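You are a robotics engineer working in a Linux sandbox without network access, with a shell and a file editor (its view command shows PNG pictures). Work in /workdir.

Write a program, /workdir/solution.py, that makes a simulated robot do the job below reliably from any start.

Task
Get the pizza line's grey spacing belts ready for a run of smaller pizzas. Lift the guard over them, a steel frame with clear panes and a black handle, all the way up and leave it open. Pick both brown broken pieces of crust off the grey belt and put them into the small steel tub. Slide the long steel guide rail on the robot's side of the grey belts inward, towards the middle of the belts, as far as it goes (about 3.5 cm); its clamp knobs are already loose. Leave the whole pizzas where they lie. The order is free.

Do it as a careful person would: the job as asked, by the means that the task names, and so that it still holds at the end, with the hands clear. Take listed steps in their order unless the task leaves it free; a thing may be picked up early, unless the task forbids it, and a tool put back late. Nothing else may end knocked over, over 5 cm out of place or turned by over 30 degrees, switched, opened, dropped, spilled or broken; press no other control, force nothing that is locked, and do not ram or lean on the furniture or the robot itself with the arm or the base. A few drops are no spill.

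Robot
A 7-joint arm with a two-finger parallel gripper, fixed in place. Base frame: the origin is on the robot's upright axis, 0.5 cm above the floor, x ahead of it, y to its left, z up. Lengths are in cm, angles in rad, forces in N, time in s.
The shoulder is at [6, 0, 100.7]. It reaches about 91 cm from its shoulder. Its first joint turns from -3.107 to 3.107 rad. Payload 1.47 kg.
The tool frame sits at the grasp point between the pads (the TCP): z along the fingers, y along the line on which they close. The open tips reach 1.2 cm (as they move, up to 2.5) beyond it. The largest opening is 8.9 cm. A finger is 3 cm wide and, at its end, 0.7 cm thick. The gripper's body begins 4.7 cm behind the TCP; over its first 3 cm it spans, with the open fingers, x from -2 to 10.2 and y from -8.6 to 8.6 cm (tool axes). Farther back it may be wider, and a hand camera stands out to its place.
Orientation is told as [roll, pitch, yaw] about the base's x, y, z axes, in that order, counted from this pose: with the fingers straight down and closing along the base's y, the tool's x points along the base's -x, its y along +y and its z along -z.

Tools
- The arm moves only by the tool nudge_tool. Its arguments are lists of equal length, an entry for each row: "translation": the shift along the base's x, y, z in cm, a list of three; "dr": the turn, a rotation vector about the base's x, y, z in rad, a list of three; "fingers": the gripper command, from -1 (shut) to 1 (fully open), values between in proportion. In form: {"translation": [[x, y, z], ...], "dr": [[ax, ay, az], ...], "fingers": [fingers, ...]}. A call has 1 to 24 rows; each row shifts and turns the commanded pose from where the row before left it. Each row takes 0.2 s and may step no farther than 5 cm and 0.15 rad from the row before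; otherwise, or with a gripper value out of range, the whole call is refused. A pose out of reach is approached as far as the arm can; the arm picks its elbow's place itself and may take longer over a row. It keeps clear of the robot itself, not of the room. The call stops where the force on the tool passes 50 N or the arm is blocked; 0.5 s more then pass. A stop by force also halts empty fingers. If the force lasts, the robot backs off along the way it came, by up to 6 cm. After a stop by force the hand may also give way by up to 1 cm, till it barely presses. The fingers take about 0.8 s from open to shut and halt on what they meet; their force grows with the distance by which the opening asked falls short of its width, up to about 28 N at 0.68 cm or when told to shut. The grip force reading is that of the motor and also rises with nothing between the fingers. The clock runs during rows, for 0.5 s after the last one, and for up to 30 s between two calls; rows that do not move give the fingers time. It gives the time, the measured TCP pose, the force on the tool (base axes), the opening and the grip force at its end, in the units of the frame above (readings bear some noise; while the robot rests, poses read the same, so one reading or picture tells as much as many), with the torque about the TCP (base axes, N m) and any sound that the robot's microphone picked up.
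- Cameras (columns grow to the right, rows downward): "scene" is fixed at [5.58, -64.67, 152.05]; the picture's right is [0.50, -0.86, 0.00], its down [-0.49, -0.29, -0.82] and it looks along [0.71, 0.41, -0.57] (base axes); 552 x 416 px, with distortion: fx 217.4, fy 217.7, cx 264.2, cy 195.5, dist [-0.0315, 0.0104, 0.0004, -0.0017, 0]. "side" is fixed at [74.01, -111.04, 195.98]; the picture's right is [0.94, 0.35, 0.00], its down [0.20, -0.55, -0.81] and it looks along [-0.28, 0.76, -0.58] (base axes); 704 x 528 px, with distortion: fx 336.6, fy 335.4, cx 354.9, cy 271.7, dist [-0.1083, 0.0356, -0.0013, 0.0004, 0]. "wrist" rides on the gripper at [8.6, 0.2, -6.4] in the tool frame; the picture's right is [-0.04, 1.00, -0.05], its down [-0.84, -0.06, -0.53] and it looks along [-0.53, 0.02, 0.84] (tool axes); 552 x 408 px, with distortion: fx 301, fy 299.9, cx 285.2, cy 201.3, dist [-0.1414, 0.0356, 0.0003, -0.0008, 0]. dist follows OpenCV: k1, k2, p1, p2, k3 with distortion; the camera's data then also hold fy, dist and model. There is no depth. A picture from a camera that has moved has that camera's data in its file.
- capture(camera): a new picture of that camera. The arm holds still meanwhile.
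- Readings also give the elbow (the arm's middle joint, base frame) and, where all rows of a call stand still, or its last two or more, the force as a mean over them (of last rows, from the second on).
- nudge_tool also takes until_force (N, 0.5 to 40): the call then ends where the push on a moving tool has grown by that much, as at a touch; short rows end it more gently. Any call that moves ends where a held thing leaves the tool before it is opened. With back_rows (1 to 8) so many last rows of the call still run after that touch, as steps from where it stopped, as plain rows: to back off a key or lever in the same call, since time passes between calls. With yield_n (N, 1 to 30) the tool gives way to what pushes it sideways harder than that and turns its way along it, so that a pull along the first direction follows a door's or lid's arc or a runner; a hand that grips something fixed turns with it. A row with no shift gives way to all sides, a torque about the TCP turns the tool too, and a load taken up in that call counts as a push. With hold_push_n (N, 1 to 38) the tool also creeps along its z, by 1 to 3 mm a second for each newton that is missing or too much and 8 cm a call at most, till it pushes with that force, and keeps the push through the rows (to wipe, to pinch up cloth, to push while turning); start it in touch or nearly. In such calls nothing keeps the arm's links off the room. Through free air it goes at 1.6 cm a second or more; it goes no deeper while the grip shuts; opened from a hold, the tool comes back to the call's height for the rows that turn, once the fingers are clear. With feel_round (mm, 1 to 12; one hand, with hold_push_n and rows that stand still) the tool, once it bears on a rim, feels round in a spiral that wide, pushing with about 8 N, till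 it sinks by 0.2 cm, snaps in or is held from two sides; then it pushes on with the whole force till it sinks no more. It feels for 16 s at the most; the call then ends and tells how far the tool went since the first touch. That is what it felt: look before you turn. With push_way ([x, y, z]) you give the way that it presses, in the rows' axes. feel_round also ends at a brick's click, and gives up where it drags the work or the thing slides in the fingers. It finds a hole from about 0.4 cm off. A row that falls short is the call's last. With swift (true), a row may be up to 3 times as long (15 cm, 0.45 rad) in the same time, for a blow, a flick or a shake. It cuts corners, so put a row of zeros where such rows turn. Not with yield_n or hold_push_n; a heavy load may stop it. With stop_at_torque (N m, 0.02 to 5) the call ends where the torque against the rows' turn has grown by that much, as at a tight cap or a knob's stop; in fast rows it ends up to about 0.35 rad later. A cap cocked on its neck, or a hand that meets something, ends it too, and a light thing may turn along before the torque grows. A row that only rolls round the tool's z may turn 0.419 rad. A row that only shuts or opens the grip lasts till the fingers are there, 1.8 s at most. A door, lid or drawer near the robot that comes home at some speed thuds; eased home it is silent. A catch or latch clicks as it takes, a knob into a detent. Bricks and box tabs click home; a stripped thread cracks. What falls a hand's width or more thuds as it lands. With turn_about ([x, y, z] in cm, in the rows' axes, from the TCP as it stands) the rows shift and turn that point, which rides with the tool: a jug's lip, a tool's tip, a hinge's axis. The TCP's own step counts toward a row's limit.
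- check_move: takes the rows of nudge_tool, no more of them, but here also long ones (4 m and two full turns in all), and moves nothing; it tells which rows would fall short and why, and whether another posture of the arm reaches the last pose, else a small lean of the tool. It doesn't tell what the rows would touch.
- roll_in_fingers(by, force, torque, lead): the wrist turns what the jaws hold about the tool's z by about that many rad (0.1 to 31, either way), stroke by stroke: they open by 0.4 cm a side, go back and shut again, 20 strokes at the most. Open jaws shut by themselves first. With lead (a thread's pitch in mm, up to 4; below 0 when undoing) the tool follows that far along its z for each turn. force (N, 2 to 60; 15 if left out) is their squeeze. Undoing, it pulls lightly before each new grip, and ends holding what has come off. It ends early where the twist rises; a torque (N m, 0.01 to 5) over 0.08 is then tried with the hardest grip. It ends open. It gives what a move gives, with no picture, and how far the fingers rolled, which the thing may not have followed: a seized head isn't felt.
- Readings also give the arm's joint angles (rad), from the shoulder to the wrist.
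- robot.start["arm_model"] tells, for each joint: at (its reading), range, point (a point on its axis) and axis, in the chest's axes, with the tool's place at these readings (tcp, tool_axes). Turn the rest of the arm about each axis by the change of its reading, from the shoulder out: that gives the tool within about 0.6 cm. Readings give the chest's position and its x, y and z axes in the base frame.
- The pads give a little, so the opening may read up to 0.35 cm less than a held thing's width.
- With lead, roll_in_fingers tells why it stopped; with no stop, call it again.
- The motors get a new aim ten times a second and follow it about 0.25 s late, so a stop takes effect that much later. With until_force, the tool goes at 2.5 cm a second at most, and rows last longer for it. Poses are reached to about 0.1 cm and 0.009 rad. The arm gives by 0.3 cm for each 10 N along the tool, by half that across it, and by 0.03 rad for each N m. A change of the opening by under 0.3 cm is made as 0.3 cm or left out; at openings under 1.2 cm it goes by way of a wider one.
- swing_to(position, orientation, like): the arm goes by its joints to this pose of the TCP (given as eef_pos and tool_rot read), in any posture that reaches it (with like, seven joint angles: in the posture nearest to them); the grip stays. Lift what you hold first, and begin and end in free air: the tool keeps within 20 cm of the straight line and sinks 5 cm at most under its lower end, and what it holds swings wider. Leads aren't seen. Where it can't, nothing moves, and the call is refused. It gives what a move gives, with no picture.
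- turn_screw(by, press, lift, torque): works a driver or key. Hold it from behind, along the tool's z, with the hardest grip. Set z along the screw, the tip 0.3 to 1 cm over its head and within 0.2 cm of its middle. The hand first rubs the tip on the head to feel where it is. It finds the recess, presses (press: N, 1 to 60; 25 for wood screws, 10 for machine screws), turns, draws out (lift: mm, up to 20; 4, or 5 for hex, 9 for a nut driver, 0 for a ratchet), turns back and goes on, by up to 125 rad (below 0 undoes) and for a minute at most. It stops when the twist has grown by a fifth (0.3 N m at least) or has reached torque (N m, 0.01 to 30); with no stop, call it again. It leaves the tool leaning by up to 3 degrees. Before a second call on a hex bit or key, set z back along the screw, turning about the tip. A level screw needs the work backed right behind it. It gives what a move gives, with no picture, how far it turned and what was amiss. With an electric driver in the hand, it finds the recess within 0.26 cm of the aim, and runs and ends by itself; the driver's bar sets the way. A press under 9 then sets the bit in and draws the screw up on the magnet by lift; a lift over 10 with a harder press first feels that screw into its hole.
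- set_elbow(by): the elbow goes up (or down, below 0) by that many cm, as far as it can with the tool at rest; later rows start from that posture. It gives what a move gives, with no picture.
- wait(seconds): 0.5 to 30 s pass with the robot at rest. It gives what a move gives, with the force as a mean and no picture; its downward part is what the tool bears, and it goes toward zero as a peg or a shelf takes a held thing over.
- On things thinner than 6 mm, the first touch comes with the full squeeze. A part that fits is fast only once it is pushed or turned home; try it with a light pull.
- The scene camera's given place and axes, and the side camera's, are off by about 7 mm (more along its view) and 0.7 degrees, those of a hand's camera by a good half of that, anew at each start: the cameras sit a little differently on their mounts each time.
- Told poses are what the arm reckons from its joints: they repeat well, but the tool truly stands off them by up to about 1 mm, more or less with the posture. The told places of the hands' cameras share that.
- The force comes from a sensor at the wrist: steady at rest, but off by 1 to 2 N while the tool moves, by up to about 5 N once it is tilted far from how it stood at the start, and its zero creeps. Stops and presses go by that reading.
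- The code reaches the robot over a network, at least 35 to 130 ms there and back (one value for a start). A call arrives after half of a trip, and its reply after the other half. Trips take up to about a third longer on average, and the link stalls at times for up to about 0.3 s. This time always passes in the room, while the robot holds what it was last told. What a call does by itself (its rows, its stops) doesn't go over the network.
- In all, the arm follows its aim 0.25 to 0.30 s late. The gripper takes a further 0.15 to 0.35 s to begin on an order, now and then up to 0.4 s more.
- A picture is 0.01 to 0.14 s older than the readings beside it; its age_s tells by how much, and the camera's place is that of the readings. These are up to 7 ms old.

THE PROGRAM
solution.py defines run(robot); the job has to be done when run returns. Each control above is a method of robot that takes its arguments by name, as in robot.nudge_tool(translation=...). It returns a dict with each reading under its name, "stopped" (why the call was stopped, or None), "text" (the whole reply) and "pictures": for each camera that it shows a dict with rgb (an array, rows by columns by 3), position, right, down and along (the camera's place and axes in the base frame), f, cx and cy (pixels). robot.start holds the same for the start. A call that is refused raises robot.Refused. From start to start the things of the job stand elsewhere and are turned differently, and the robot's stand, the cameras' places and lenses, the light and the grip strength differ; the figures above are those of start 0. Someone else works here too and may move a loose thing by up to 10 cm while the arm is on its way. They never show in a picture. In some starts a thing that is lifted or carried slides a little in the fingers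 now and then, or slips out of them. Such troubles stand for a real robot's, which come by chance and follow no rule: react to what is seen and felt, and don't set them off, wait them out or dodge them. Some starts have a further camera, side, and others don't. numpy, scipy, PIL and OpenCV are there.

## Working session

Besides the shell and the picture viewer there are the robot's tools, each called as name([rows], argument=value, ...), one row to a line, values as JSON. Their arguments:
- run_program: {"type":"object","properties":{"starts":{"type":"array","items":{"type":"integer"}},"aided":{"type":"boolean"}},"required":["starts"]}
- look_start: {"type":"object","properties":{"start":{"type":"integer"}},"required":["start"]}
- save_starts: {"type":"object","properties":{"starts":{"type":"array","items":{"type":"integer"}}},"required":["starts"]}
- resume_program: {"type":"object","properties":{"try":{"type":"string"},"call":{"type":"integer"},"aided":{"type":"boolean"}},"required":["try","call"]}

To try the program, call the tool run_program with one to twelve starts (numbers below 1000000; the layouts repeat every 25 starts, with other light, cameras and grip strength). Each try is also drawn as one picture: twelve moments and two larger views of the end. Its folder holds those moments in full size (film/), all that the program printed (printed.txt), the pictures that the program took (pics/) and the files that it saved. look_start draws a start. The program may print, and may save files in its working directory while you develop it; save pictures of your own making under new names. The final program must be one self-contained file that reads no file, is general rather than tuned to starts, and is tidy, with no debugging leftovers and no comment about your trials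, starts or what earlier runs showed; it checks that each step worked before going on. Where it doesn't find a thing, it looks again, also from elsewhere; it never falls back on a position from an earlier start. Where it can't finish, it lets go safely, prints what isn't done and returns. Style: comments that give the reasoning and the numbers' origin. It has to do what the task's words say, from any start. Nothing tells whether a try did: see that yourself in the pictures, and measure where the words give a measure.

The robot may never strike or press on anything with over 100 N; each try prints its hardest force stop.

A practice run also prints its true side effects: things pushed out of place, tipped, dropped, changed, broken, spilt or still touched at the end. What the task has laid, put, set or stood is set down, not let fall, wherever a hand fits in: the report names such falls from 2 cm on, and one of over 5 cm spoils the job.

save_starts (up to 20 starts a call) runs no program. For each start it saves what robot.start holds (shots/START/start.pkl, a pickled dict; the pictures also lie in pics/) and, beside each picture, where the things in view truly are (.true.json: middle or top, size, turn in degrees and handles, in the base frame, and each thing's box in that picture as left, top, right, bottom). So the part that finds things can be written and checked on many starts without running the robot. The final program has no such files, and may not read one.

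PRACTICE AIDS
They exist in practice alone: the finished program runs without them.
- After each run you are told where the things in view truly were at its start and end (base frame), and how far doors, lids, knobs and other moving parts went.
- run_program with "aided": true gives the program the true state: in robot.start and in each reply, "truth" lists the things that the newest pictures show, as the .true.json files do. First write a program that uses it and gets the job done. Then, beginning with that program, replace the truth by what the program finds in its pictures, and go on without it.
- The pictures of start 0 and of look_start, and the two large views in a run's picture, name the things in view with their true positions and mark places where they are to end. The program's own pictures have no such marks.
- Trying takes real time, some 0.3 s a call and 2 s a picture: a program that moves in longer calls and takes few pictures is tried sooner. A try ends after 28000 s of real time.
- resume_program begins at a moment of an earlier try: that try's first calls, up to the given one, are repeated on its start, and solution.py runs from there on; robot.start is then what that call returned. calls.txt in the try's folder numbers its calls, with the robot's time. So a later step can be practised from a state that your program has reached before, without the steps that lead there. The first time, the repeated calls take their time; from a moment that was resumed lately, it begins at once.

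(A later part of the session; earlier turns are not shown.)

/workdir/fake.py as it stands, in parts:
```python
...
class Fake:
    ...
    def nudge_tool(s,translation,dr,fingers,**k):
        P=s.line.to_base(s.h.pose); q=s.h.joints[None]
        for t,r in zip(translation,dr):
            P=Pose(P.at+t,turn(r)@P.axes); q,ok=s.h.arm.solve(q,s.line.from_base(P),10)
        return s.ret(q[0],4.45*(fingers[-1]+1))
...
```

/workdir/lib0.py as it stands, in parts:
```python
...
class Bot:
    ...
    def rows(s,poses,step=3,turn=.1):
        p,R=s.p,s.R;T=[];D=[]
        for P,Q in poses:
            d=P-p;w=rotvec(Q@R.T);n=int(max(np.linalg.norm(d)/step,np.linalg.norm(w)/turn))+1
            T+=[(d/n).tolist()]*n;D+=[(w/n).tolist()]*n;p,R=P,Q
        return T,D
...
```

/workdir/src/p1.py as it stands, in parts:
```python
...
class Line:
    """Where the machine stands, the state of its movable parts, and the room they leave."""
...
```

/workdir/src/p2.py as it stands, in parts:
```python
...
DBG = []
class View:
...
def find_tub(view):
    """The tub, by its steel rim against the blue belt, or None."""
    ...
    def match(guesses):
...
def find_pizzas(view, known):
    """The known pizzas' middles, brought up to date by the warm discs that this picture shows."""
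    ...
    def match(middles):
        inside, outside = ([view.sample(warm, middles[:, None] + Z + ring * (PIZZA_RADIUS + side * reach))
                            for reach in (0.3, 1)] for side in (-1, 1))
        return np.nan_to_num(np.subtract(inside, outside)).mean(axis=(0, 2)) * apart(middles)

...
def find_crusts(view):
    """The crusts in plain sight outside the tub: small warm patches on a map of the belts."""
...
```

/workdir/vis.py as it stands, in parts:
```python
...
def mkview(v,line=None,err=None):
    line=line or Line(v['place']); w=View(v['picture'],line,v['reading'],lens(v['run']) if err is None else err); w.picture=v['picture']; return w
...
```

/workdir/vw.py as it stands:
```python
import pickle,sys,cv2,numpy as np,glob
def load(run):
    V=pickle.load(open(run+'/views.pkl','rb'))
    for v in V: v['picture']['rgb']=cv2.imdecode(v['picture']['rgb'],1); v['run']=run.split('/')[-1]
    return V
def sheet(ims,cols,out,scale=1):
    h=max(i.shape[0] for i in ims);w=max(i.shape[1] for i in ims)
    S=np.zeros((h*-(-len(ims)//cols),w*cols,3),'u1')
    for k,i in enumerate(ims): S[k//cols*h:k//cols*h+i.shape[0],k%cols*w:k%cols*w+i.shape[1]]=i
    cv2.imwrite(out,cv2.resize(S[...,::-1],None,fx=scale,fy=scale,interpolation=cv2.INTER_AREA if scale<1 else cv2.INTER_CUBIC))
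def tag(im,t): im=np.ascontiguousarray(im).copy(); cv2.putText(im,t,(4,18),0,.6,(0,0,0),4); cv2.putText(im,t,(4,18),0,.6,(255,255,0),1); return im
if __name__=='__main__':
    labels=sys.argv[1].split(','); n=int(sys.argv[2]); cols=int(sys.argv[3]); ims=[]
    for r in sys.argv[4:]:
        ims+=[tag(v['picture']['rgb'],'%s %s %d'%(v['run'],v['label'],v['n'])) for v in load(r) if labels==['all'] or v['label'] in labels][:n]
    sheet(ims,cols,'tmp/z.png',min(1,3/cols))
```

run_program(starts=[205,207,208,209,210,211,214,215,216,217,220,221], aided=true)

```text
start 205: the program ran to its end; ended at 188 s after 98 calls; force stops 0; side effects: none; picture: runs/018_start205/film.png
truly, at the start (base frame, cm): guard lid middle [79.0, 83.8, 124.5], turned to 10.2 degrees (shut 0.0, open 52.0); piece of crust middle [74.1, 29.5, 90.8]; scrap tub middle [68.2, -27.4, 94.1], turned -157.0 degrees; piece of crust middle [84.8, 26.3, 90.8]; aisle side guide rail middle [67.8, 73.9, 97.0], slid to 0.0 (shut 0.0, open 3.5)
truly, at the end (base frame, cm): guard lid middle [90.4, 82.4, 158.9], turned to 52.0 degrees (shut 0.0, open 52.0); piece of crust middle [68.8, -29.0, 91.2]; scrap tub middle [68.2, -27.4, 94.1], turned -157.0 degrees; piece of crust middle [69.4, -28.6, 92.4]; aisle side guide rail middle [71.3, 73.5, 97.0], slid to 3.5 (shut 0.0, open 3.5)
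truly, parts that move: guard lid turns from 0 (shut) to 52 (open) degrees: 10.2 at the start, 10.1 to 52 on the way, 52 at the end; aisle side guide rail slides from 0 (shut) to 35 (open) mm: 0 at the start, 0 to 35 on the way, 35 at the end; aisle side entry clamp knob turns from 0 (shut) to 180 (open) degrees: 180 at the start, 180 to 180 on the way, 180 at the end; first air knob turns from 0 (shut) to 270 (open) degrees: 180 at the start, 180 to 180 on the way, 180 at the end; second air knob turns from 0 (shut) to 270 (open) degrees: 180 at the start, 180 to 180 on the way, 180 at the end; cabinet side entry clamp knob turns from 0 (shut) to 180 (open) degrees: 0 at the start, 0 to 0 on the way, 0 at the end; crumb drawer slides from 0 (shut) to 740 (open) mm: 0 at the start, 0 to 0 on the way, 0 at the end
cpu 15 t 188.1 calls 98
place error [-0.38 -0.25 -0.05] 0.35

start 207: the program ran to its end; ended at 221 s after 104 calls; force stops 0; side effects: none; picture: runs/018_start207/film.png
truly, at the start (base frame, cm): guard lid middle [107.7, 18.6, 115.0], turned to -0.0 degrees (shut 0.0, open 52.0); piece of crust middle [71.2, -21.8, 90.3]; scrap tub middle [31.6, -63.1, 93.4], turned -33.0 degrees; piece of crust middle [78.0, -30.6, 90.2]; aisle side guide rail middle [92.0, 17.8, 96.5], slid to 0.0 (shut 0.0, open 3.5); aisle side entry clamp knob middle [70.1, -5.2, 106.4], turned to 180.0 degrees (shut 0.0, open 180.0)
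truly, at the end (base frame, cm): guard lid middle [115.3, 11.6, 158.4], turned to 52.0 degrees (shut 0.0, open 52.0); piece of crust middle [30.2, -64.7, 90.7]; scrap tub middle [31.6, -63.1, 93.4], turned -33.0 degrees; piece of crust middle [31.0, -62.8, 91.8]; aisle side guide rail middle [94.6, 15.5, 96.5], slid to 3.5 (shut 0.0, open 3.5)
truly, parts that move: guard lid turns from 0 (shut) to 52 (open) degrees: -0 at the start, -0 to 52 on the way, 52 at the end; aisle side guide rail slides from 0 (shut) to 35 (open) mm: 0 at the start, 0 to 35 on the way, 35 at the end; aisle side entry clamp knob turns from 0 (shut) to 180 (open) degrees: 180 at the start, 180 to 180 on the way, 180 at the end; first air knob turns from 0 (shut) to 270 (open) degrees: 180 at the start, 180 to 180 on the way, 180 at the end; second air knob turns from 0 (shut) to 270 (open) degrees: 180 at the start, 180 to 180 on the way, 180 at the end; cabinet side entry clamp knob turns from 0 (shut) to 180 (open) degrees: 0 at the start, 0 to 0 on the way, 0 at the end
cpu 21 t 220.4 calls 104
place error [ 0.04 -0.37  0.1 ] -0.05

start 208: the program ran to its end; ended at 189 s after 93 calls; force stops 0; side effects: none; picture: runs/018_start208/film.png
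truly, at the start (base frame, cm): guard lid middle [114.9, -5.2, 123.9], turned to 8.7 degrees (shut 0.0, open 52.0); piece of crust middle [73.1, -40.1, 91.5]; scrap tub middle [30.6, -74.9, 94.8], turned -56.0 degrees; piece of crust middle [78.4, -49.9, 91.4]; aisle side guide rail middle [100.0, -4.3, 97.7], slid to 0.0 (shut 0.0, open 3.5)
truly, at the end (base frame, cm): guard lid middle [122.0, -14.2, 159.6], turned to 52.0 degrees (shut 0.0, open 52.0); piece of crust middle [30.4, -78.5, 91.9]; scrap tub middle [30.6, -74.9, 94.8], turned -56.0 degrees; piece of crust middle [29.2, -74.6, 92.3]; aisle side guide rail middle [102.1, -7.0, 97.7], slid to 3.5 (shut 0.0, open 3.5)
truly, parts that move: guard lid turns from 0 (shut) to 52 (open) degrees: 8.7 at the start, 8.7 to 52 on the way, 52 at the end; aisle side guide rail slides from 0 (shut) to 35 (open) mm: 0 at the start, 0 to 35 on the way, 35 at the end; aisle side entry clamp knob turns from 0 (shut) to 180 (open) degrees: 180 at the start, 180 to 180 on the way, 180 at the end; first air knob turns from 0 (shut) to 270 (open) degrees: 180 at the start, 180 to 180 on the way, 180 at the end; second air knob turns from 0 (shut) to 270 (open) degrees: 180 at the start, 180 to 180 on the way, 180 at the end; cabinet side entry clamp knob turns from 0 (shut) to 180 (open) degrees: 0 at the start, 0 to 0 on the way, 0 at the end; crumb drawer slides from 0 (shut) to 740 (open) mm: 0 at the start, 0 to 0 on the way, 0 at the end
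cpu 15 t 188.7 calls 93
place error [0.1  0.09 0.06] 0.06

start 209: the program ran to its end; ended at 202 s after 98 calls; force stops 0; side effects: none; picture: runs/018_start209/film.png
truly, at the start (base frame, cm): guard lid middle [111.9, 21.6, 122.1], turned to 7.5 degrees (shut 0.0, open 52.0); piece of crust middle [76.9, -20.1, 90.7]; scrap tub middle [32.2, -57.2, 93.9], turned -41.0 degrees; piece of crust middle [83.8, -28.8, 90.7]; aisle side guide rail middle [97.0, 20.0, 96.9], slid to 0.0 (shut 0.0, open 3.5)
truly, at the end (base frame, cm): guard lid middle [120.4, 14.1, 158.9], turned to 52.0 degrees (shut 0.0, open 52.0); piece of crust middle [32.1, -59.6, 91.1]; scrap tub middle [32.2, -57.2, 93.9], turned -41.0 degrees; piece of crust middle [31.4, -56.2, 92.0]; aisle side guide rail middle [99.6, 17.6, 96.9], slid to 3.5 (shut 0.0, open 3.5)
truly, parts that move: guard lid turns from 0 (shut) to 52 (open) degrees: 7.5 at the start, 7.5 to 52 on the way, 52 at the end; aisle side guide rail slides from 0 (shut) to 35 (open) mm: 0 at the start, 0 to 35 on the way, 35 at the end; aisle side entry clamp knob turns from 0 (shut) to 180 (open) degrees: 180 at the start, 180 to 180 on the way, 180 at the end; first air knob turns from 0 (shut) to 270 (open) degrees: 180 at the start, 180 to 180 on the way, 180 at the end; second air knob turns from 0 (shut) to 270 (open) degrees: 180 at the start, 180 to 180 on the way, 180 at the end; cabinet side entry clamp knob turns from 0 (shut) to 180 (open) degrees: 0 at the start, 0 to 0 on the way, 0 at the end; crumb drawer slides from 0 (shut) to 740 (open) mm: 0 at the start, 0 to 0 on the way, 0 at the end
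cpu 17 t 202.3 calls 98
place error [ 0.    0.12 -0.28] -0.18

start 210: the program ran to its end; ended at 245 s after 125 calls; force stops 0; side effects: none; picture: runs/018_start210/film.png
truly, at the start (base frame, cm): guard lid middle [115.6, 18.3, 124.3], turned to 9.6 degrees (shut 0.0, open 52.0); piece of crust middle [79.7, -22.7, 91.1]; scrap tub middle [35.9, -62.5, 94.3], turned 136.0 degrees; piece of crust middle [86.4, -31.5, 91.1]; aisle side guide rail middle [100.7, 16.8, 97.3], slid to 0.0 (shut 0.0, open 3.5)
truly, at the end (base frame, cm): guard lid middle [124.0, 10.5, 159.2], turned to 52.0 degrees (shut 0.0, open 52.0); piece of crust middle [34.1, -63.1, 91.5]; scrap tub middle [35.9, -62.5, 94.3], turned 136.0 degrees; piece of crust middle [34.7, -63.8, 92.6]; aisle side guide rail middle [103.3, 14.5, 97.3], slid to 3.5 (shut 0.0, open 3.5)
truly, parts that move: guard lid turns from 0 (shut) to 52 (open) degrees: 9.6 at the start, 9.6 to 52 on the way, 52 at the end; aisle side guide rail slides from 0 (shut) to 35 (open) mm: 0 at the start, 0 to 35 on the way, 35 at the end; aisle side entry clamp knob turns from 0 (shut) to 180 (open) degrees: 180 at the start, 180 to 180 on the way, 180 at the end; first air knob turns from 0 (shut) to 270 (open) degrees: 180 at the start, 180 to 180 on the way, 180 at the end; second air knob turns from 0 (shut) to 270 (open) degrees: 180 at the start, 180 to 180 on the way, 180 at the end; cabinet side entry clamp knob turns from 0 (shut) to 180 (open) degrees: 0 at the start, 0 to 0 on the way, 0 at the end
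Trying again: a crust lies where the fingers cannot get at it.
Trying again: a crust lies where the fingers cannot get at it.
Trying again: a crust lies where the fingers cannot get at it.
Trying again: a crust lies where the fingers cannot get at it.
Trying again: a crust lies where the fingers cannot get at it.
cpu 21 t 244.4 calls 125
place error [ 0.22 -0.61  0.56] -0.11

start 211: the program ran to its end; ended at 207 s after 103 calls; force stops 0; side effects: none; picture: runs/018_start211/film.png
truly, at the start (base frame, cm): guard lid middle [108.3, 21.8, 121.6], turned to 6.7 degrees (shut 0.0, open 52.0); piece of crust middle [73.9, -20.3, 91.0]; scrap tub middle [38.8, -66.6, 94.2], turned -83.0 degrees; piece of crust middle [80.9, -28.9, 91.0]; aisle side guide rail middle [93.4, 20.0, 97.2], slid to 0.0 (shut 0.0, open 3.5); aisle side entry clamp knob middle [72.2, -3.8, 107.2], turned to 180.0 degrees (shut 0.0, open 180.0)
truly, at the end (base frame, cm): guard lid middle [116.9, 14.5, 159.1], turned to 52.0 degrees (shut 0.0, open 52.0); piece of crust middle [40.2, -69.6, 91.4]; scrap tub middle [38.8, -66.6, 94.2], turned -83.0 degrees; piece of crust middle [39.7, -65.9, 91.8]; aisle side guide rail middle [96.0, 17.7, 97.2], slid to 3.5 (shut 0.0, open 3.5)
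truly, parts that move: guard lid turns from 0 (shut) to 52 (open) degrees: 6.7 at the start, 6.7 to 52 on the way, 52 at the end; aisle side guide rail slides from 0 (shut) to 35 (open) mm: 0 at the start, 0 to 35 on the way, 35 at the end; aisle side entry clamp knob turns from 0 (shut) to 180 (open) degrees: 180 at the start, 180 to 180 on the way, 180 at the end; first air knob turns from 0 (shut) to 270 (open) degrees: 180 at the start, 180 to 180 on the way, 180 at the end; second air knob turns from 0 (shut) to 270 (open) degrees: 180 at the start, 180 to 180 on the way, 180 at the end; cabinet side entry clamp knob turns from 0 (shut) to 180 (open) degrees: 0 at the start, 0 to 0 on the way, 0 at the end; crumb drawer slides from 0 (shut) to 740 (open) mm: 0 at the start, 0 to 0 on the way, 0 at the end
cpu 21 t 206.8 calls 103
place error [ 0.31 -0.63  0.27] -0.21

start 214: the program ran to its end; ended at 202 s after 104 calls; force stops 0; side effects: none; picture: runs/018_start214/film.png
truly, at the start (base frame, cm): guard lid middle [112.2, 4.1, 122.0], turned to 6.4 degrees (shut 0.0, open 52.0); piece of crust middle [71.7, -32.3, 91.6]; scrap tub middle [28.8, -69.1, 94.9], turned -162.0 degrees; piece of crust middle [77.4, -41.9, 91.6]; aisle side guide rail middle [97.1, 4.5, 97.8], slid to 0.0 (shut 0.0, open 3.5)
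truly, at the end (base frame, cm): guard lid middle [119.5, -4.4, 159.7], turned to 52.0 degrees (shut 0.0, open 52.0); piece of crust middle [27.9, -70.3, 92.0]; scrap tub middle [28.8, -69.1, 94.9], turned -162.0 degrees; piece of crust middle [27.9, -67.9, 93.1]; aisle side guide rail middle [99.4, 1.9, 97.8], slid to 3.5 (shut 0.0, open 3.5)
truly, parts that move: guard lid turns from 0 (shut) to 52 (open) degrees: 6.4 at the start, 6.4 to 52 on the way, 52 at the end; aisle side guide rail slides from 0 (shut) to 35 (open) mm: 0 at the start, 0 to 35 on the way, 35 at the end; aisle side entry clamp knob turns from 0 (shut) to 180 (open) degrees: 180 at the start, 180 to 180 on the way, 180 at the end; first air knob turns from 0 (shut) to 270 (open) degrees: 180 at the start, 180 to 180 on the way, 180 at the end; second air knob turns from 0 (shut) to 270 (open) degrees: 180 at the start, 180 to 180 on the way, 180 at the end; cabinet side entry clamp knob turns from 0 (shut) to 180 (open) degrees: 0 at the start, 0 to 0 on the way, 0 at the end
REFUSED swing_to [-0.82 -0.11  0.16  1.58  1.37  0.21 -1.12]
cpu 20 t 202.3 calls 103
place error [-0.14 -0.67  0.02] 0.19

start 215: the program ran to its end; ended at 239 s after 116 calls; force stops 0; side effects: none; picture: runs/018_start215/film.png
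truly, at the start (base frame, cm): guard lid middle [106.3, 6.1, 120.9], turned to 6.3 degrees (shut 0.0, open 52.0); piece of crust middle [70.2, -34.7, 90.6]; scrap tub middle [25.2, -69.2, 93.8], turned -143.0 degrees; piece of crust middle [76.9, -43.5, 90.5]; aisle side guide rail middle [91.2, 4.9, 96.7], slid to 0.0 (shut 0.0, open 3.5); aisle side entry clamp knob middle [69.2, -18.1, 106.7], turned to 180.0 degrees (shut 0.0, open 180.0)
truly, at the end (base frame, cm): guard lid middle [114.5, -1.5, 158.7], turned to 52.0 degrees (shut 0.0, open 52.0); piece of crust middle [24.1, -70.5, 90.9]; scrap tub middle [25.2, -69.2, 93.8], turned -143.0 degrees; piece of crust middle [24.4, -70.5, 92.2]; aisle side guide rail middle [93.8, 2.5, 96.7], slid to 3.5 (shut 0.0, open 3.5)
truly, parts that move: guard lid turns from 0 (shut) to 52 (open) degrees: 6.3 at the start, 6.3 to 52 on the way, 52 at the end; aisle side guide rail slides from 0 (shut) to 35 (open) mm: 0 at the start, 0 to 35 on the way, 35 at the end; aisle side entry clamp knob turns from 0 (shut) to 180 (open) degrees: 180 at the start, 180 to 180 on the way, 180 at the end; first air knob turns from 0 (shut) to 270 (open) degrees: 180 at the start, 180 to 180 on the way, 180 at the end; second air knob turns from 0 (shut) to 270 (open) degrees: 180 at the start, 180 to 180 on the way, 180 at the end; cabinet side entry clamp knob turns from 0 (shut) to 180 (open) degrees: 0 at the start, 0 to 0 on the way, 0 at the end
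Trying again: a move was stopped: stopped in row 13: the arm was blocked (hand on something outside); the commanded pose is now the measured one.
cpu 20 t 238.6 calls 116
place error [ 0.21 -0.15 -0.01] -0.13

start 216: the program ran to its end; ended at 202 s after 96 calls; force stops 0; side effects: none; picture: runs/018_start216/film.png
truly, at the start (base frame, cm): guard lid middle [117.4, 5.1, 116.2], turned to -0.0 degrees (shut 0.0, open 52.0); piece of crust middle [75.3, -29.4, 91.4]; scrap tub middle [34.2, -69.7, 94.5], turned 24.0 degrees; piece of crust middle [80.6, -39.1, 91.3]; aisle side guide rail middle [101.7, 6.7, 97.6], slid to 0.0 (shut 0.0, open 3.5)
truly, at the end (base frame, cm): guard lid middle [123.8, -2.9, 159.5], turned to 52.0 degrees (shut 0.0, open 52.0); piece of crust middle [32.8, -72.7, 91.8]; scrap tub middle [34.2, -69.7, 94.5], turned 24.0 degrees; piece of crust middle [33.0, -68.5, 92.3]; aisle side guide rail middle [103.9, 4.0, 97.6], slid to 3.5 (shut 0.0, open 3.5)
truly, parts that move: guard lid turns from 0 (shut) to 52 (open) degrees: -0 at the start, -0 to 52 on the way, 52 at the end; aisle side guide rail slides from 0 (shut) to 35 (open) mm: 0 at the start, 0 to 35 on the way, 35 at the end; aisle side entry clamp knob turns from 0 (shut) to 180 (open) degrees: 180 at the start, 180 to 180 on the way, 180 at the end; second air knob turns from 0 (shut) to 270 (open) degrees: 180 at the start, 180 to 180 on the way, 180 at the end; first air knob turns from 0 (shut) to 270 (open) degrees: 180 at the start, 180 to 180 on the way, 180 at the end; cabinet side entry clamp knob turns from 0 (shut) to 180 (open) degrees: 0 at the start, 0 to 0 on the way, 0 at the end
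cpu 16 t 201.6 calls 96
place error [0.3  0.1  0.07] -0.08

start 217: the program ran to its end; ended at 197 s after 93 calls; force stops 0; side effects: none; picture: runs/018_start217/film.png
truly, at the start (base frame, cm): guard lid middle [114.9, 5.4, 114.9], turned to -0.0 degrees (shut 0.0, open 52.0); piece of crust middle [74.4, -31.1, 90.2]; scrap tub middle [31.4, -69.0, 93.5], turned 10.0 degrees; piece of crust middle [80.2, -40.5, 90.1]; aisle side guide rail middle [99.2, 6.3, 96.4], slid to 0.0 (shut 0.0, open 3.5)
truly, at the end (base frame, cm): guard lid middle [121.7, -2.3, 158.3], turned to 52.0 degrees (shut 0.0, open 52.0); piece of crust middle [30.7, -69.9, 90.6]; scrap tub middle [31.4, -69.0, 93.5], turned 10.0 degrees; piece of crust middle [33.0, -71.8, 91.0]; aisle side guide rail middle [101.5, 3.6, 96.4], slid to 3.5 (shut 0.0, open 3.5)
truly, parts that move: guard lid turns from 0 (shut) to 52 (open) degrees: -0 at the start, -0 to 52 on the way, 52 at the end; aisle side guide rail slides from 0 (shut) to 35 (open) mm: 0 at the start, 0 to 35 on the way, 35 at the end; aisle side entry clamp knob turns from 0 (shut) to 180 (open) degrees: 180 at the start, 180 to 180 on the way, 180 at the end; first air knob turns from 0 (shut) to 270 (open) degrees: 180 at the start, 180 to 180 on the way, 180 at the end; second air knob turns from 0 (shut) to 270 (open) degrees: 180 at the start, 180 to 180 on the way, 180 at the end; cabinet side entry clamp knob turns from 0 (shut) to 180 (open) degrees: 0 at the start, 0 to 0 on the way, 0 at the end
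cpu 16 t 197.2 calls 93
place error [-0.25  0.25 -0.08] 0.36

start 220: the program ran to its end; ended at 211 s after 105 calls; force stops 0; side effects: none; picture: runs/018_start220/film.png
truly, at the start (base frame, cm): guard lid middle [111.4, 3.4, 114.9], turned to -0.0 degrees (shut 0.0, open 52.0); piece of crust middle [69.8, -31.7, 90.1]; scrap tub middle [23.8, -67.9, 93.4], turned -176.0 degrees; piece of crust middle [75.3, -41.3, 90.1]; aisle side guide rail middle [95.7, 4.8, 96.3], slid to 0.0 (shut 0.0, open 3.5)
truly, at the end (base frame, cm): guard lid middle [118.0, -4.5, 158.2], turned to 52.0 degrees (shut 0.0, open 52.0); piece of crust middle [24.6, -71.1, 90.5]; scrap tub middle [23.8, -67.9, 93.4], turned -176.0 degrees; piece of crust middle [22.0, -67.1, 90.8]; aisle side guide rail middle [98.0, 2.1, 96.3], slid to 3.5 (shut 0.0, open 3.5)
truly, parts that move: guard lid turns from 0 (shut) to 52 (open) degrees: -0 at the start, -0 to 52 on the way, 52 at the end; aisle side guide rail slides from 0 (shut) to 35 (open) mm: 0 at the start, 0 to 35 on the way, 35 at the end; aisle side entry clamp knob turns from 0 (shut) to 180 (open) degrees: 180 at the start, 180 to 180 on the way, 180 at the end; first air knob turns from 0 (shut) to 270 (open) degrees: 180 at the start, 180 to 180 on the way, 180 at the end; second air knob turns from 0 (shut) to 270 (open) degrees: 180 at the start, 180 to 180 on the way, 180 at the end; cabinet side entry clamp knob turns from 0 (shut) to 180 (open) degrees: 0 at the start, 0 to 0 on the way, 0 at the end
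cpu 21 t 210.6 calls 105
place error [ 0.07 -0.23  0.38] 0.32

start 221: the program ran to its end; ended at 204 s after 99 calls; force stops 0; side effects: none; picture: runs/018_start221/film.png
truly, at the start (base frame, cm): guard lid middle [110.3, 7.2, 114.8], turned to -0.0 degrees (shut 0.0, open 52.0); piece of crust middle [69.3, -28.6, 90.1]; scrap tub middle [29.4, -69.4, 93.2], turned -123.0 degrees; piece of crust middle [74.9, -38.1, 90.0]; aisle side guide rail middle [94.6, 8.4, 96.3], slid to 0.0 (shut 0.0, open 3.5)
truly, at the end (base frame, cm): guard lid middle [117.0, -0.6, 158.2], turned to 52.0 degrees (shut 0.0, open 52.0); piece of crust middle [29.9, -72.7, 90.5]; scrap tub middle [29.4, -69.4, 93.2], turned -123.0 degrees; piece of crust middle [28.9, -69.5, 91.3]; aisle side guide rail middle [96.9, 5.7, 96.3], slid to 3.5 (shut 0.0, open 3.5)
truly, parts that move: guard lid turns from 0 (shut) to 52 (open) degrees: -0 at the start, -0 to 52 on the way, 52 at the end; aisle side guide rail slides from 0 (shut) to 35 (open) mm: 0 at the start, 0 to 35 on the way, 35 at the end; aisle side entry clamp knob turns from 0 (shut) to 180 (open) degrees: 180 at the start, 180 to 180 on the way, 180 at the end; first air knob turns from 0 (shut) to 270 (open) degrees: 180 at the start, 180 to 180 on the way, 180 at the end; second air knob turns from 0 (shut) to 270 (open) degrees: 180 at the start, 180 to 180 on the way, 180 at the end; cabinet side entry clamp knob turns from 0 (shut) to 180 (open) degrees: 0 at the start, 0 to 0 on the way, 0 at the end
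cpu 21 t 204.4 calls 99
place error [ 0.07 -0.16  0.08] 0.18
```

```bash
cd /workdir && cat > sp.sh <<'E'
# usage: sp.sh run pattern before after
grep -v swing_to runs/$1/spy.txt | sed 's/ q\[.*\]//; s/np.float64//g; s/\(\.[0-9][0-9]\)[0-9]*/\1/g; s/stopped in row/row/; s/the force on the tool changed.*//' | grep -B$3 -A$4 -m1 "$2" | cut -c1-200
E
sh sp.sh 018_start215 "blocked" 14 16; echo; grep -c . runs/018_start210/spy.txt; grep felt runs/018_start210/spy.txt | sed 's/np.float64//g; s/\(\.[0-9][0-9]\)[0-9]*/\1/g'; python3 vw.py crusts,close 12 4 runs/018_start210
```

```text
      let go [-0.14 -0.04  0.34] 1.32
51 capture {'camera': 'wrist'} overtub cpu10
52 nudge_tool  t108 p[  3.   -67.27   3.55] F[ 0.4 -0.3  0.1] w3.44 g0
      TRUTH [52.0, 0.0, [2.1, -67.9, 1.0], [23.0, -12.7, 0.5], [2.7, -66.8, 3.8]]
53 nudge_tool  t111 p[  1.75 -66.51  14.47] F[ 0.6 -0.2  0. ] w3.44 g0
      TRUTH [52.0, 0.0, [2.1, -67.8, 1.0], [23.0, -12.7, 0.5], [2.7, -66.8, 3.8]]
56 capture {'camera': 'wrist'} tubcheck cpu10
58 capture {'camera': 'wrist'} crusts cpu11
63 nudge_tool  t126 p[ 16.   -15.9    8.04] F[ 1.  -0.3  1.5] w5.84 g0
64 capture {'camera': 'wrist'} close cpu12
65 nudge_tool {'until_force': 3} t129 p[ 17.36 -15.3    3.84] F[ 1.1 -0.3  1. ] w5.84 g0
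66 nudge_tool {'until_force': 1.5} t132 p[ 17.43 -15.3    2.27] F[ 1.  -0.4  1.6] w5.84 g0 STOP row 16: 
      felt [-0.   -0.    0.01] slide [4.6  1.96 0.  ] tilt 63.00 Crust(at=array([ 22.98, -12.59,   0.  ]), heading=(-154.42), length=(4.90), width=(3.01))
67 nudge_tool  t133 p[ 17.38 -15.17   2.45] F[ 0.9 -0.5  1.1] w5.84 g0
68 nudge_tool {'until_force': 5} t136 p[ 24.34 -13.48   3.31] F[-7.6 -5.2  2.2] w5.84 g0 STOP row 13: the arm was blocked (hand on something outside); the commanded pose is 
      TRUTH [52.0, 0.74, [2.1, -67.8, 1.0], [23.0, -12.7, 0.5], [2.7, -66.8, 3.8]]
69 nudge_tool {'until_force': 15} t140 p[ 14.79 -15.92   2.66] F[ 0.9 -0.4  1.2] w5.84 g0
      TRUTH [52.0, 0.27, [2.1, -67.8, 1.0], [23.1, -13.5, 0.5], [2.7, -66.8, 3.8]]
70 nudge_tool {'until_force': 15} t142 p[ 17.38 -15.3    3.85] F[ 1.1 -0.3  0.7] w5.84 g0
71 nudge_tool {'until_force': 15} t144 p[ 15.94 -15.86   8.03] F[ 1.1 -0.2  1.1] w5.84 g0
75 capture {'camera': 'wrist'} tubcheck cpu14
77 capture {'camera': 'wrist'} crusts cpu14
82 capture {'camera': 'wrist'} close cpu16
83 nudge_tool {'until_force': 3} t165 p[ 17.1  -15.31   3.85] F[ 1.1 -0.2  1.2] w5.84 g0
84 nudge_tool {'until_force': 1.5} t169 p[ 17.16 -15.34   2.29] F[ 1.3 -0.   1.9] w5.84 g0 STOP row 16: 
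      felt [-0.   -0.    0.03] slide [4.81 1.38 0.  ] tilt 63.00 Crust(at=array([ 23.02, -13.43,   0.  ]), heading=(-163.94), length=(4.91), width=(3.02))
85 nudge_tool  t170 p[ 17.12 -15.34   2.44] F[1.3 0.1 1.1] w5.84 g0
86 nudge_tool {'until_force': 5} t173 p[ 21.87 -14.01   2.51] F[ 1.1 -0.2  1.3] w5.84 g0
87 nudge_tool  t175 p[ 21.85 -13.97   2.54] F[ 0.9 -0.1  1.6] w1.64 g1
      TRUTH [52.0, 0.27, [2.1, -67.8, 1.0], [23.1, -13.7, 0.5], [2.7, -66.8, 3.8]]
88 nudge_tool {'until_force': 10} t180 p[ 15.67 -15.67   8.05] F[1.1 0.  1. ] w1.64 g0

161
      felt [-0.   -0.   -0.48] slide [1.99 0.19 0.  ] tilt 29.99 Crust(at=array([ 12.02, -10.25,   0.  ]), heading=(-174.98), length=(6.50), width=(2.75))
      felt [-0.   -0.   -0.51] slide [3.41 0.79 0.  ] tilt 63.0 Crust(at=array([ 22.73, -12.13,   0.  ]), heading=(-155.43), length=(4.74), width=(2.85))
```

View /workdir/tmp/z.png

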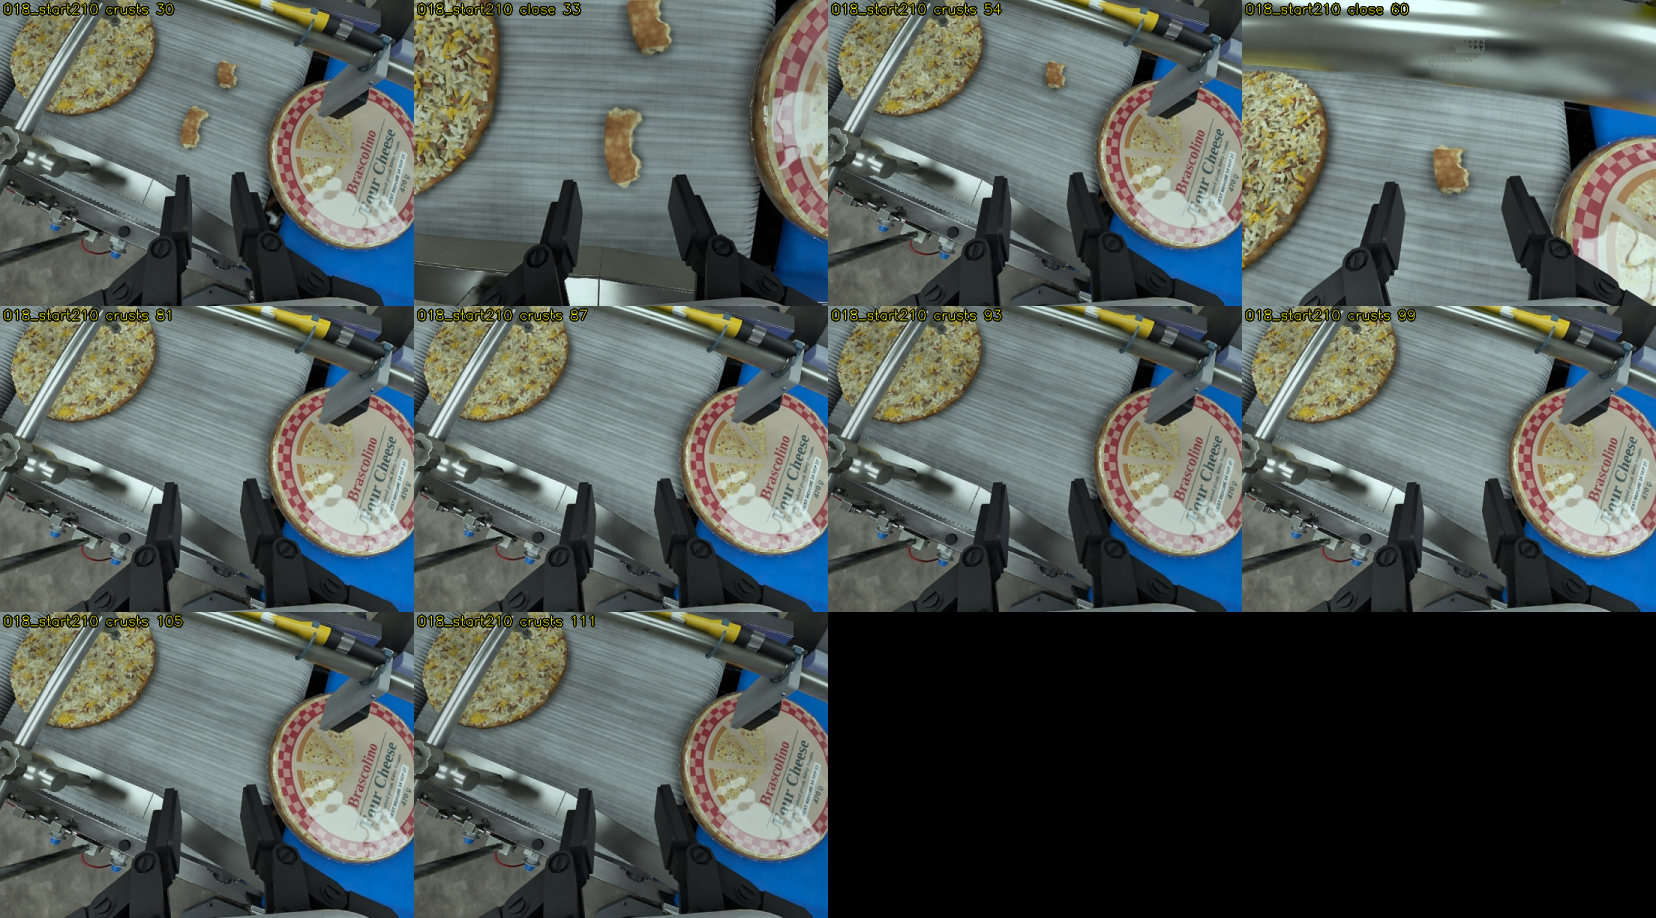

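```bash
cd /workdir && grep -E "^(6[2-9]|8[3-8]) " runs/018_start215/spy.txt | sed 's/STOP.*//' | cut -c1-200; cat > t24.py <<'E'
from vis import *
import sys
def setup(run):
    V=load(run); line=Line(V[-1]['used']); line.guard=(52,52); return V,line
if __name__=='__main__':
  for run in sys.argv[1:]:
    V,line=setup(run)
    for v in V:
        w=mkview(v,line)
        if v['label'] in('survey','tubcheck'): line.tub=find_tub(w) or line.tub
        if v['label'] in('survey','crusts'): line.pizzas=find_pizzas(w,line.pizzas)
        if v['label'] in('crusts','close'):
            DBG.clear(); c=find_crusts(w)
            for d in DBG: print(v['n'],v['label'],len(c),d)
E
OMP_NUM_THREADS=1 python3 t24.py runs/018_start210 | head -20
```

```text
62 swing_to  t124 p[ 15.98 -15.9    8.03] F[ 1.  -0.2  1.3] w3.44 g0 q[-1.13  0.79  0.53  1.38 -1.96 -0.16  1.45]
63 nudge_tool  t126 p[ 16.   -15.9    8.04] F[ 1.  -0.3  1.5] w5.84 g0 q[-1.13  0.79  0.53  1.38 -1.96 -0.17  1.45]
64 capture {'camera': 'wrist'} close cpu12
65 nudge_tool {'until_force': 3} t129 p[ 17.36 -15.3    3.84] F[ 1.1 -0.3  1. ] w5.84 g0 q[-1.19  0.96  0.69  1.31 -2.11 -0.07  1.44]
66 nudge_tool {'until_force': 1.5} t132 p[ 17.43 -15.3    2.27] F[ 1.  -0.4  1.6] w5.84 g0 q[-1.23  1.01  0.76  1.31 -2.19 -0.03  1.46] 
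67 nudge_tool  t133 p[ 17.38 -15.17   2.45] F[ 0.9 -0.5  1.1] w5.84 g0 q[-1.22  1.    0.75  1.31 -2.17 -0.03  1.45]
68 nudge_tool {'until_force': 5} t136 p[ 24.34 -13.48   3.31] F[-7.6 -5.2  2.2] w5.84 g0 q[-0.88  1.19  0.35  0.88 -1.56 -0.21  1.09] 
69 nudge_tool {'until_force': 15} t140 p[ 14.79 -15.92   2.66] F[ 0.9 -0.4  1.2] w5.84 g0 q[-0.83  0.75  0.06  1.51 -1.4  -0.36  1.13]
83 nudge_tool {'until_force': 3} t165 p[ 17.1  -15.31   3.85] F[ 1.1 -0.2  1.2] w5.84 g0 q[-1.22  0.91  0.77  1.4  -2.23  0.12  1.62]
84 nudge_tool {'until_force': 1.5} t169 p[ 17.16 -15.34   2.29] F[ 1.3 -0.   1.9] w5.84 g0 q[-1.24  0.95  0.8   1.4  -2.3   0.14  1.66] 
85 nudge_tool  t170 p[ 17.12 -15.34   2.44] F[1.3 0.1 1.1] w5.84 g0 q[-1.23  0.95  0.8   1.4  -2.29  0.14  1.65]
86 nudge_tool {'until_force': 5} t173 p[ 21.87 -14.01   2.51] F[ 1.1 -0.2  1.3] w5.84 g0 q[-1.05  1.06  0.64  1.15 -1.89  0.07  1.3 ]
87 nudge_tool  t175 p[ 21.85 -13.97   2.54] F[ 0.9 -0.1  1.6] w1.64 g1 q[-1.06  1.06  0.64  1.15 -1.9   0.07  1.3 ]
88 nudge_tool {'until_force': 10} t180 p[ 15.67 -15.67   8.05] F[1.1 0.  1. ] w1.64 g0 q[-1.23  0.78  0.73  1.48 -2.08  0.07  1.56]
30 crusts 3 [ 34.03 -26.91  34.01 -26.91   1.31   3.01   1.28   2.77   3.62   0.22   0.07   0.83   0.54]
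30 crusts 3 [  5.65 -25.9    5.64 -25.89   0.95   1.06   0.92   1.08   1.01   0.25   0.11   0.5    5.41]
30 crusts 3 [ 38.44 -24.84  38.38 -24.95   0.75   2.1    0.8    2.     1.57   0.26  -0.     0.97  -1.73]
30 crusts 3 [ 38.51 -21.77  38.45 -21.72   0.6    2.85   0.66   2.7    1.75   0.27  -0.01   0.9   -1.73]
30 crusts 3 [ 38.56 -19.47  38.53 -19.48   0.45   1.05   0.58   0.98   0.54   0.25  -0.03   0.62  -1.73]
30 crusts 3 [ 22.7  -12.19  22.83 -12.28   3.27   5.22   2.88   4.82  14.15   0.31   0.09   0.96   5.21]
30 crusts 3 [ 11.96 -10.32  11.91 -10.38   3.23   6.66   2.83   6.54  18.18   0.32   0.09   0.97   8.5 ]
33 close 2 [ 22.42 -12.08  22.53 -12.16   3.17   4.68   2.82   4.41  12.69   0.34   0.11   0.78   3.57]
33 close 2 [ 12.02 -10.25  11.98 -10.34   3.19   6.82   2.76   6.51  17.48   0.34   0.1    0.97   4.78]
54 crusts 2 [ 34.02 -26.83  33.95 -26.83   1.2    3.15   1.21   2.88   3.58   0.21   0.05   0.85   0.55]
54 crusts 2 [ 38.46 -25.07  38.38 -25.17   0.75   1.95   0.77   1.87   1.42   0.27  -0.01   0.95  -1.73]
54 crusts 2 [ 38.54 -21.8   38.53 -21.8    0.45   3.     0.58   2.89   1.71   0.26  -0.01   0.85  -1.73]
54 crusts 2 [ 22.75 -12.17  22.83 -12.23   3.18   5.17   2.89   4.84  14.22   0.31   0.09   0.96   5.18]
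60 close 1 [ 34.76 -31.4   34.8  -31.02   1.88  10.08   1.62   9.51  15.07   0.24   0.04   0.89   0.24]
60 close 1 [ 22.73 -12.13  22.83 -12.15   3.12   5.18   2.86   4.74  13.77   0.33   0.1    0.94   2.16]
60 close 1 [35.68 14.68 35.57 14.57  2.95 16.47  2.4  15.51 34.06  0.18 -0.02  0.59 -0.65]
81 crusts 1 [ 34.01 -26.93  34.03 -26.9    1.35   3.     1.26   2.71   3.51   0.21   0.06   0.87   0.54]
81 crusts 1 [ 38.46 -24.92  38.38 -25.02   0.75   1.95   0.76   1.88   1.4    0.26  -0.01   0.93  -1.73]
81 crusts 1 [ 38.54 -21.8   38.53 -21.8    0.45   2.7    0.58   2.59   1.53   0.25  -0.01   0.86  -1.73]
87 crusts 1 [ 33.89 -26.93  33.95 -26.9    1.2    3.     1.14   2.79   3.24   0.21   0.06   0.86   0.54]
```

```bash
cd /workdir && cat > q6.py <<'E'
import glob,re,sys,numpy as np
np.set_printoptions(precision=2,suppress=True,linewidth=200)
for r in sys.argv[1:]:
    L=open(r+'/spy.txt').read().split('\n'); rows=[]
    for l in L:
        m=re.match(r'(\d+) nudge_tool.* p\[(.*?)\].* q\[(.*?)\]',l)
        if m: rows.append((int(m[1]),np.array(m[2].split(),float),np.array(m[3].split(),float)))
    k=min(rows,key=lambda x:abs(x[2][5])); 
    p2=[x for x in rows if x[1][0]>14 and abs(x[1][1]+13)<6 and x[1][2]<9]
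    print(r[5:],k[0],k[1],k[2],'pick2 q6',np.array([x[2][5] for x in p2])[[0,3,4]] if len(p2)>4 else '', 'min q4 %.2f'%min(x[2][3] for x in rows),'min|q2| %.2f'%min(abs(x[2][1]) for x in rows))
E
python3 q6.py runs/017* runs/018*
```

```text
017_start0 61 [ 18.04 -13.77   2.33] [-0.39  1.02 -0.12  1.03 -1.45  0.03  1.58] pick2 q6 [0.07 0.04 0.16] min q4 0.78 min|q2| 0.06
017_start18 75 [ 11.31 -48.82  14.18] [ 0.59  0.13 -0.52  2.07 -0.38  0.18  0.54] pick2 q6 [-0.47 -0.5  -0.23] min q4 0.63 min|q2| 0.01
017_start38 66 [ 21.83 -13.14   2.57] [-0.44  0.78 -0.    1.33  1.98  0.14 -2.05] pick2 q6 [0.16 0.22 0.14] min q4 0.74 min|q2| 0.01
017_start44 52 [ 10.97 -41.21  13.28] [-0.42 -0.06 -0.62  2.23  0.27  0.25 -0.39] pick2 q6 [0.36 0.41 0.35] min q4 1.21 min|q2| 0.04
018_start205 68 [ 15.98 -16.24   8.11] [-0.19  0.67  0.54  1.49 -2.12  0.09  1.8 ] pick2 q6 [0.1  0.18 0.1 ] min q4 0.73 min|q2| 0.03
018_start207 63 [ 15.94 -16.1    8.16] [-0.1   0.45 -0.29  1.71  2.29  0.15 -2.21] pick2 q6 [0.15 0.26 0.18] min q4 0.77 min|q2| 0.03
018_start208 61 [ 18.53 -13.78   2.27] [-0.81  0.97  0.23  1.09 -1.74  0.08  1.57] pick2 q6 [0.11 0.08 0.15] min q4 0.83 min|q2| 0.04
018_start209 62 [ 15.83 -15.88   7.81] [-0.93  0.7   0.61  1.49 -2.15  0.09  1.76] pick2 q6 [0.09 0.16 0.09] min q4 0.61 min|q2| 0.08
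018_start210 64 [ 21.69 -13.11   2.6 ] [-0.35  1.01 -0.17  1.04 -1.19  0.01  1.35] pick2 q6 [-0.06 -0.17  0.01] min q4 0.83 min|q2| 0.05
018_start211 69 [ 22.   -13.48   2.59] [-0.19  0.81 -0.16  1.28  2.14  0.08 -2.04] pick2 q6 [0.09 0.17 0.08] min q4 0.83 min|q2| 0.03
018_start214 69 [ 15.97 -15.97   8.07] [-0.53  0.59  0.1   1.44  2.13 -0.03 -2.18] pick2 q6 [-0.04  0.07 -0.09] min q4 0.74 min|q2| 0.04
018_start215 66 [ 17.43 -15.3    2.27] [-1.23  1.01  0.76  1.31 -2.19 -0.03  1.46] pick2 q6 [-0.17 -0.03 -0.21] min q4 0.88 min|q2| 0.07
018_start216 60 [ 16.14 -16.13   8.1 ] [-0.93  0.71  0.43  1.4  -2.01 -0.    1.69] pick2 q6 [-0.    0.09  0.01] min q4 0.69 min|q2| 0.05
018_start217 59 [ 15.74 -15.71   7.96] [-1.02  0.76  0.54  1.39 -2.07  0.01  1.67] pick2 q6 [0.01 0.08 0.01] min q4 0.74 min|q2| 0.07
018_start220 65 [ 15.94 -15.94   8.4 ] [-0.43  0.52 -0.07  1.58  2.22  0.08 -2.22] pick2 q6 [0.08 0.19 0.09] min q4 0.65 min|q2| 0.05
018_start221 60 [ 16.1  -16.19   8.13] [-0.38  0.46 -0.1   1.66  2.32  0.12 -2.32] pick2 q6 [0.12 0.21 0.12] min q4 0.72 min|q2| 0.00
```

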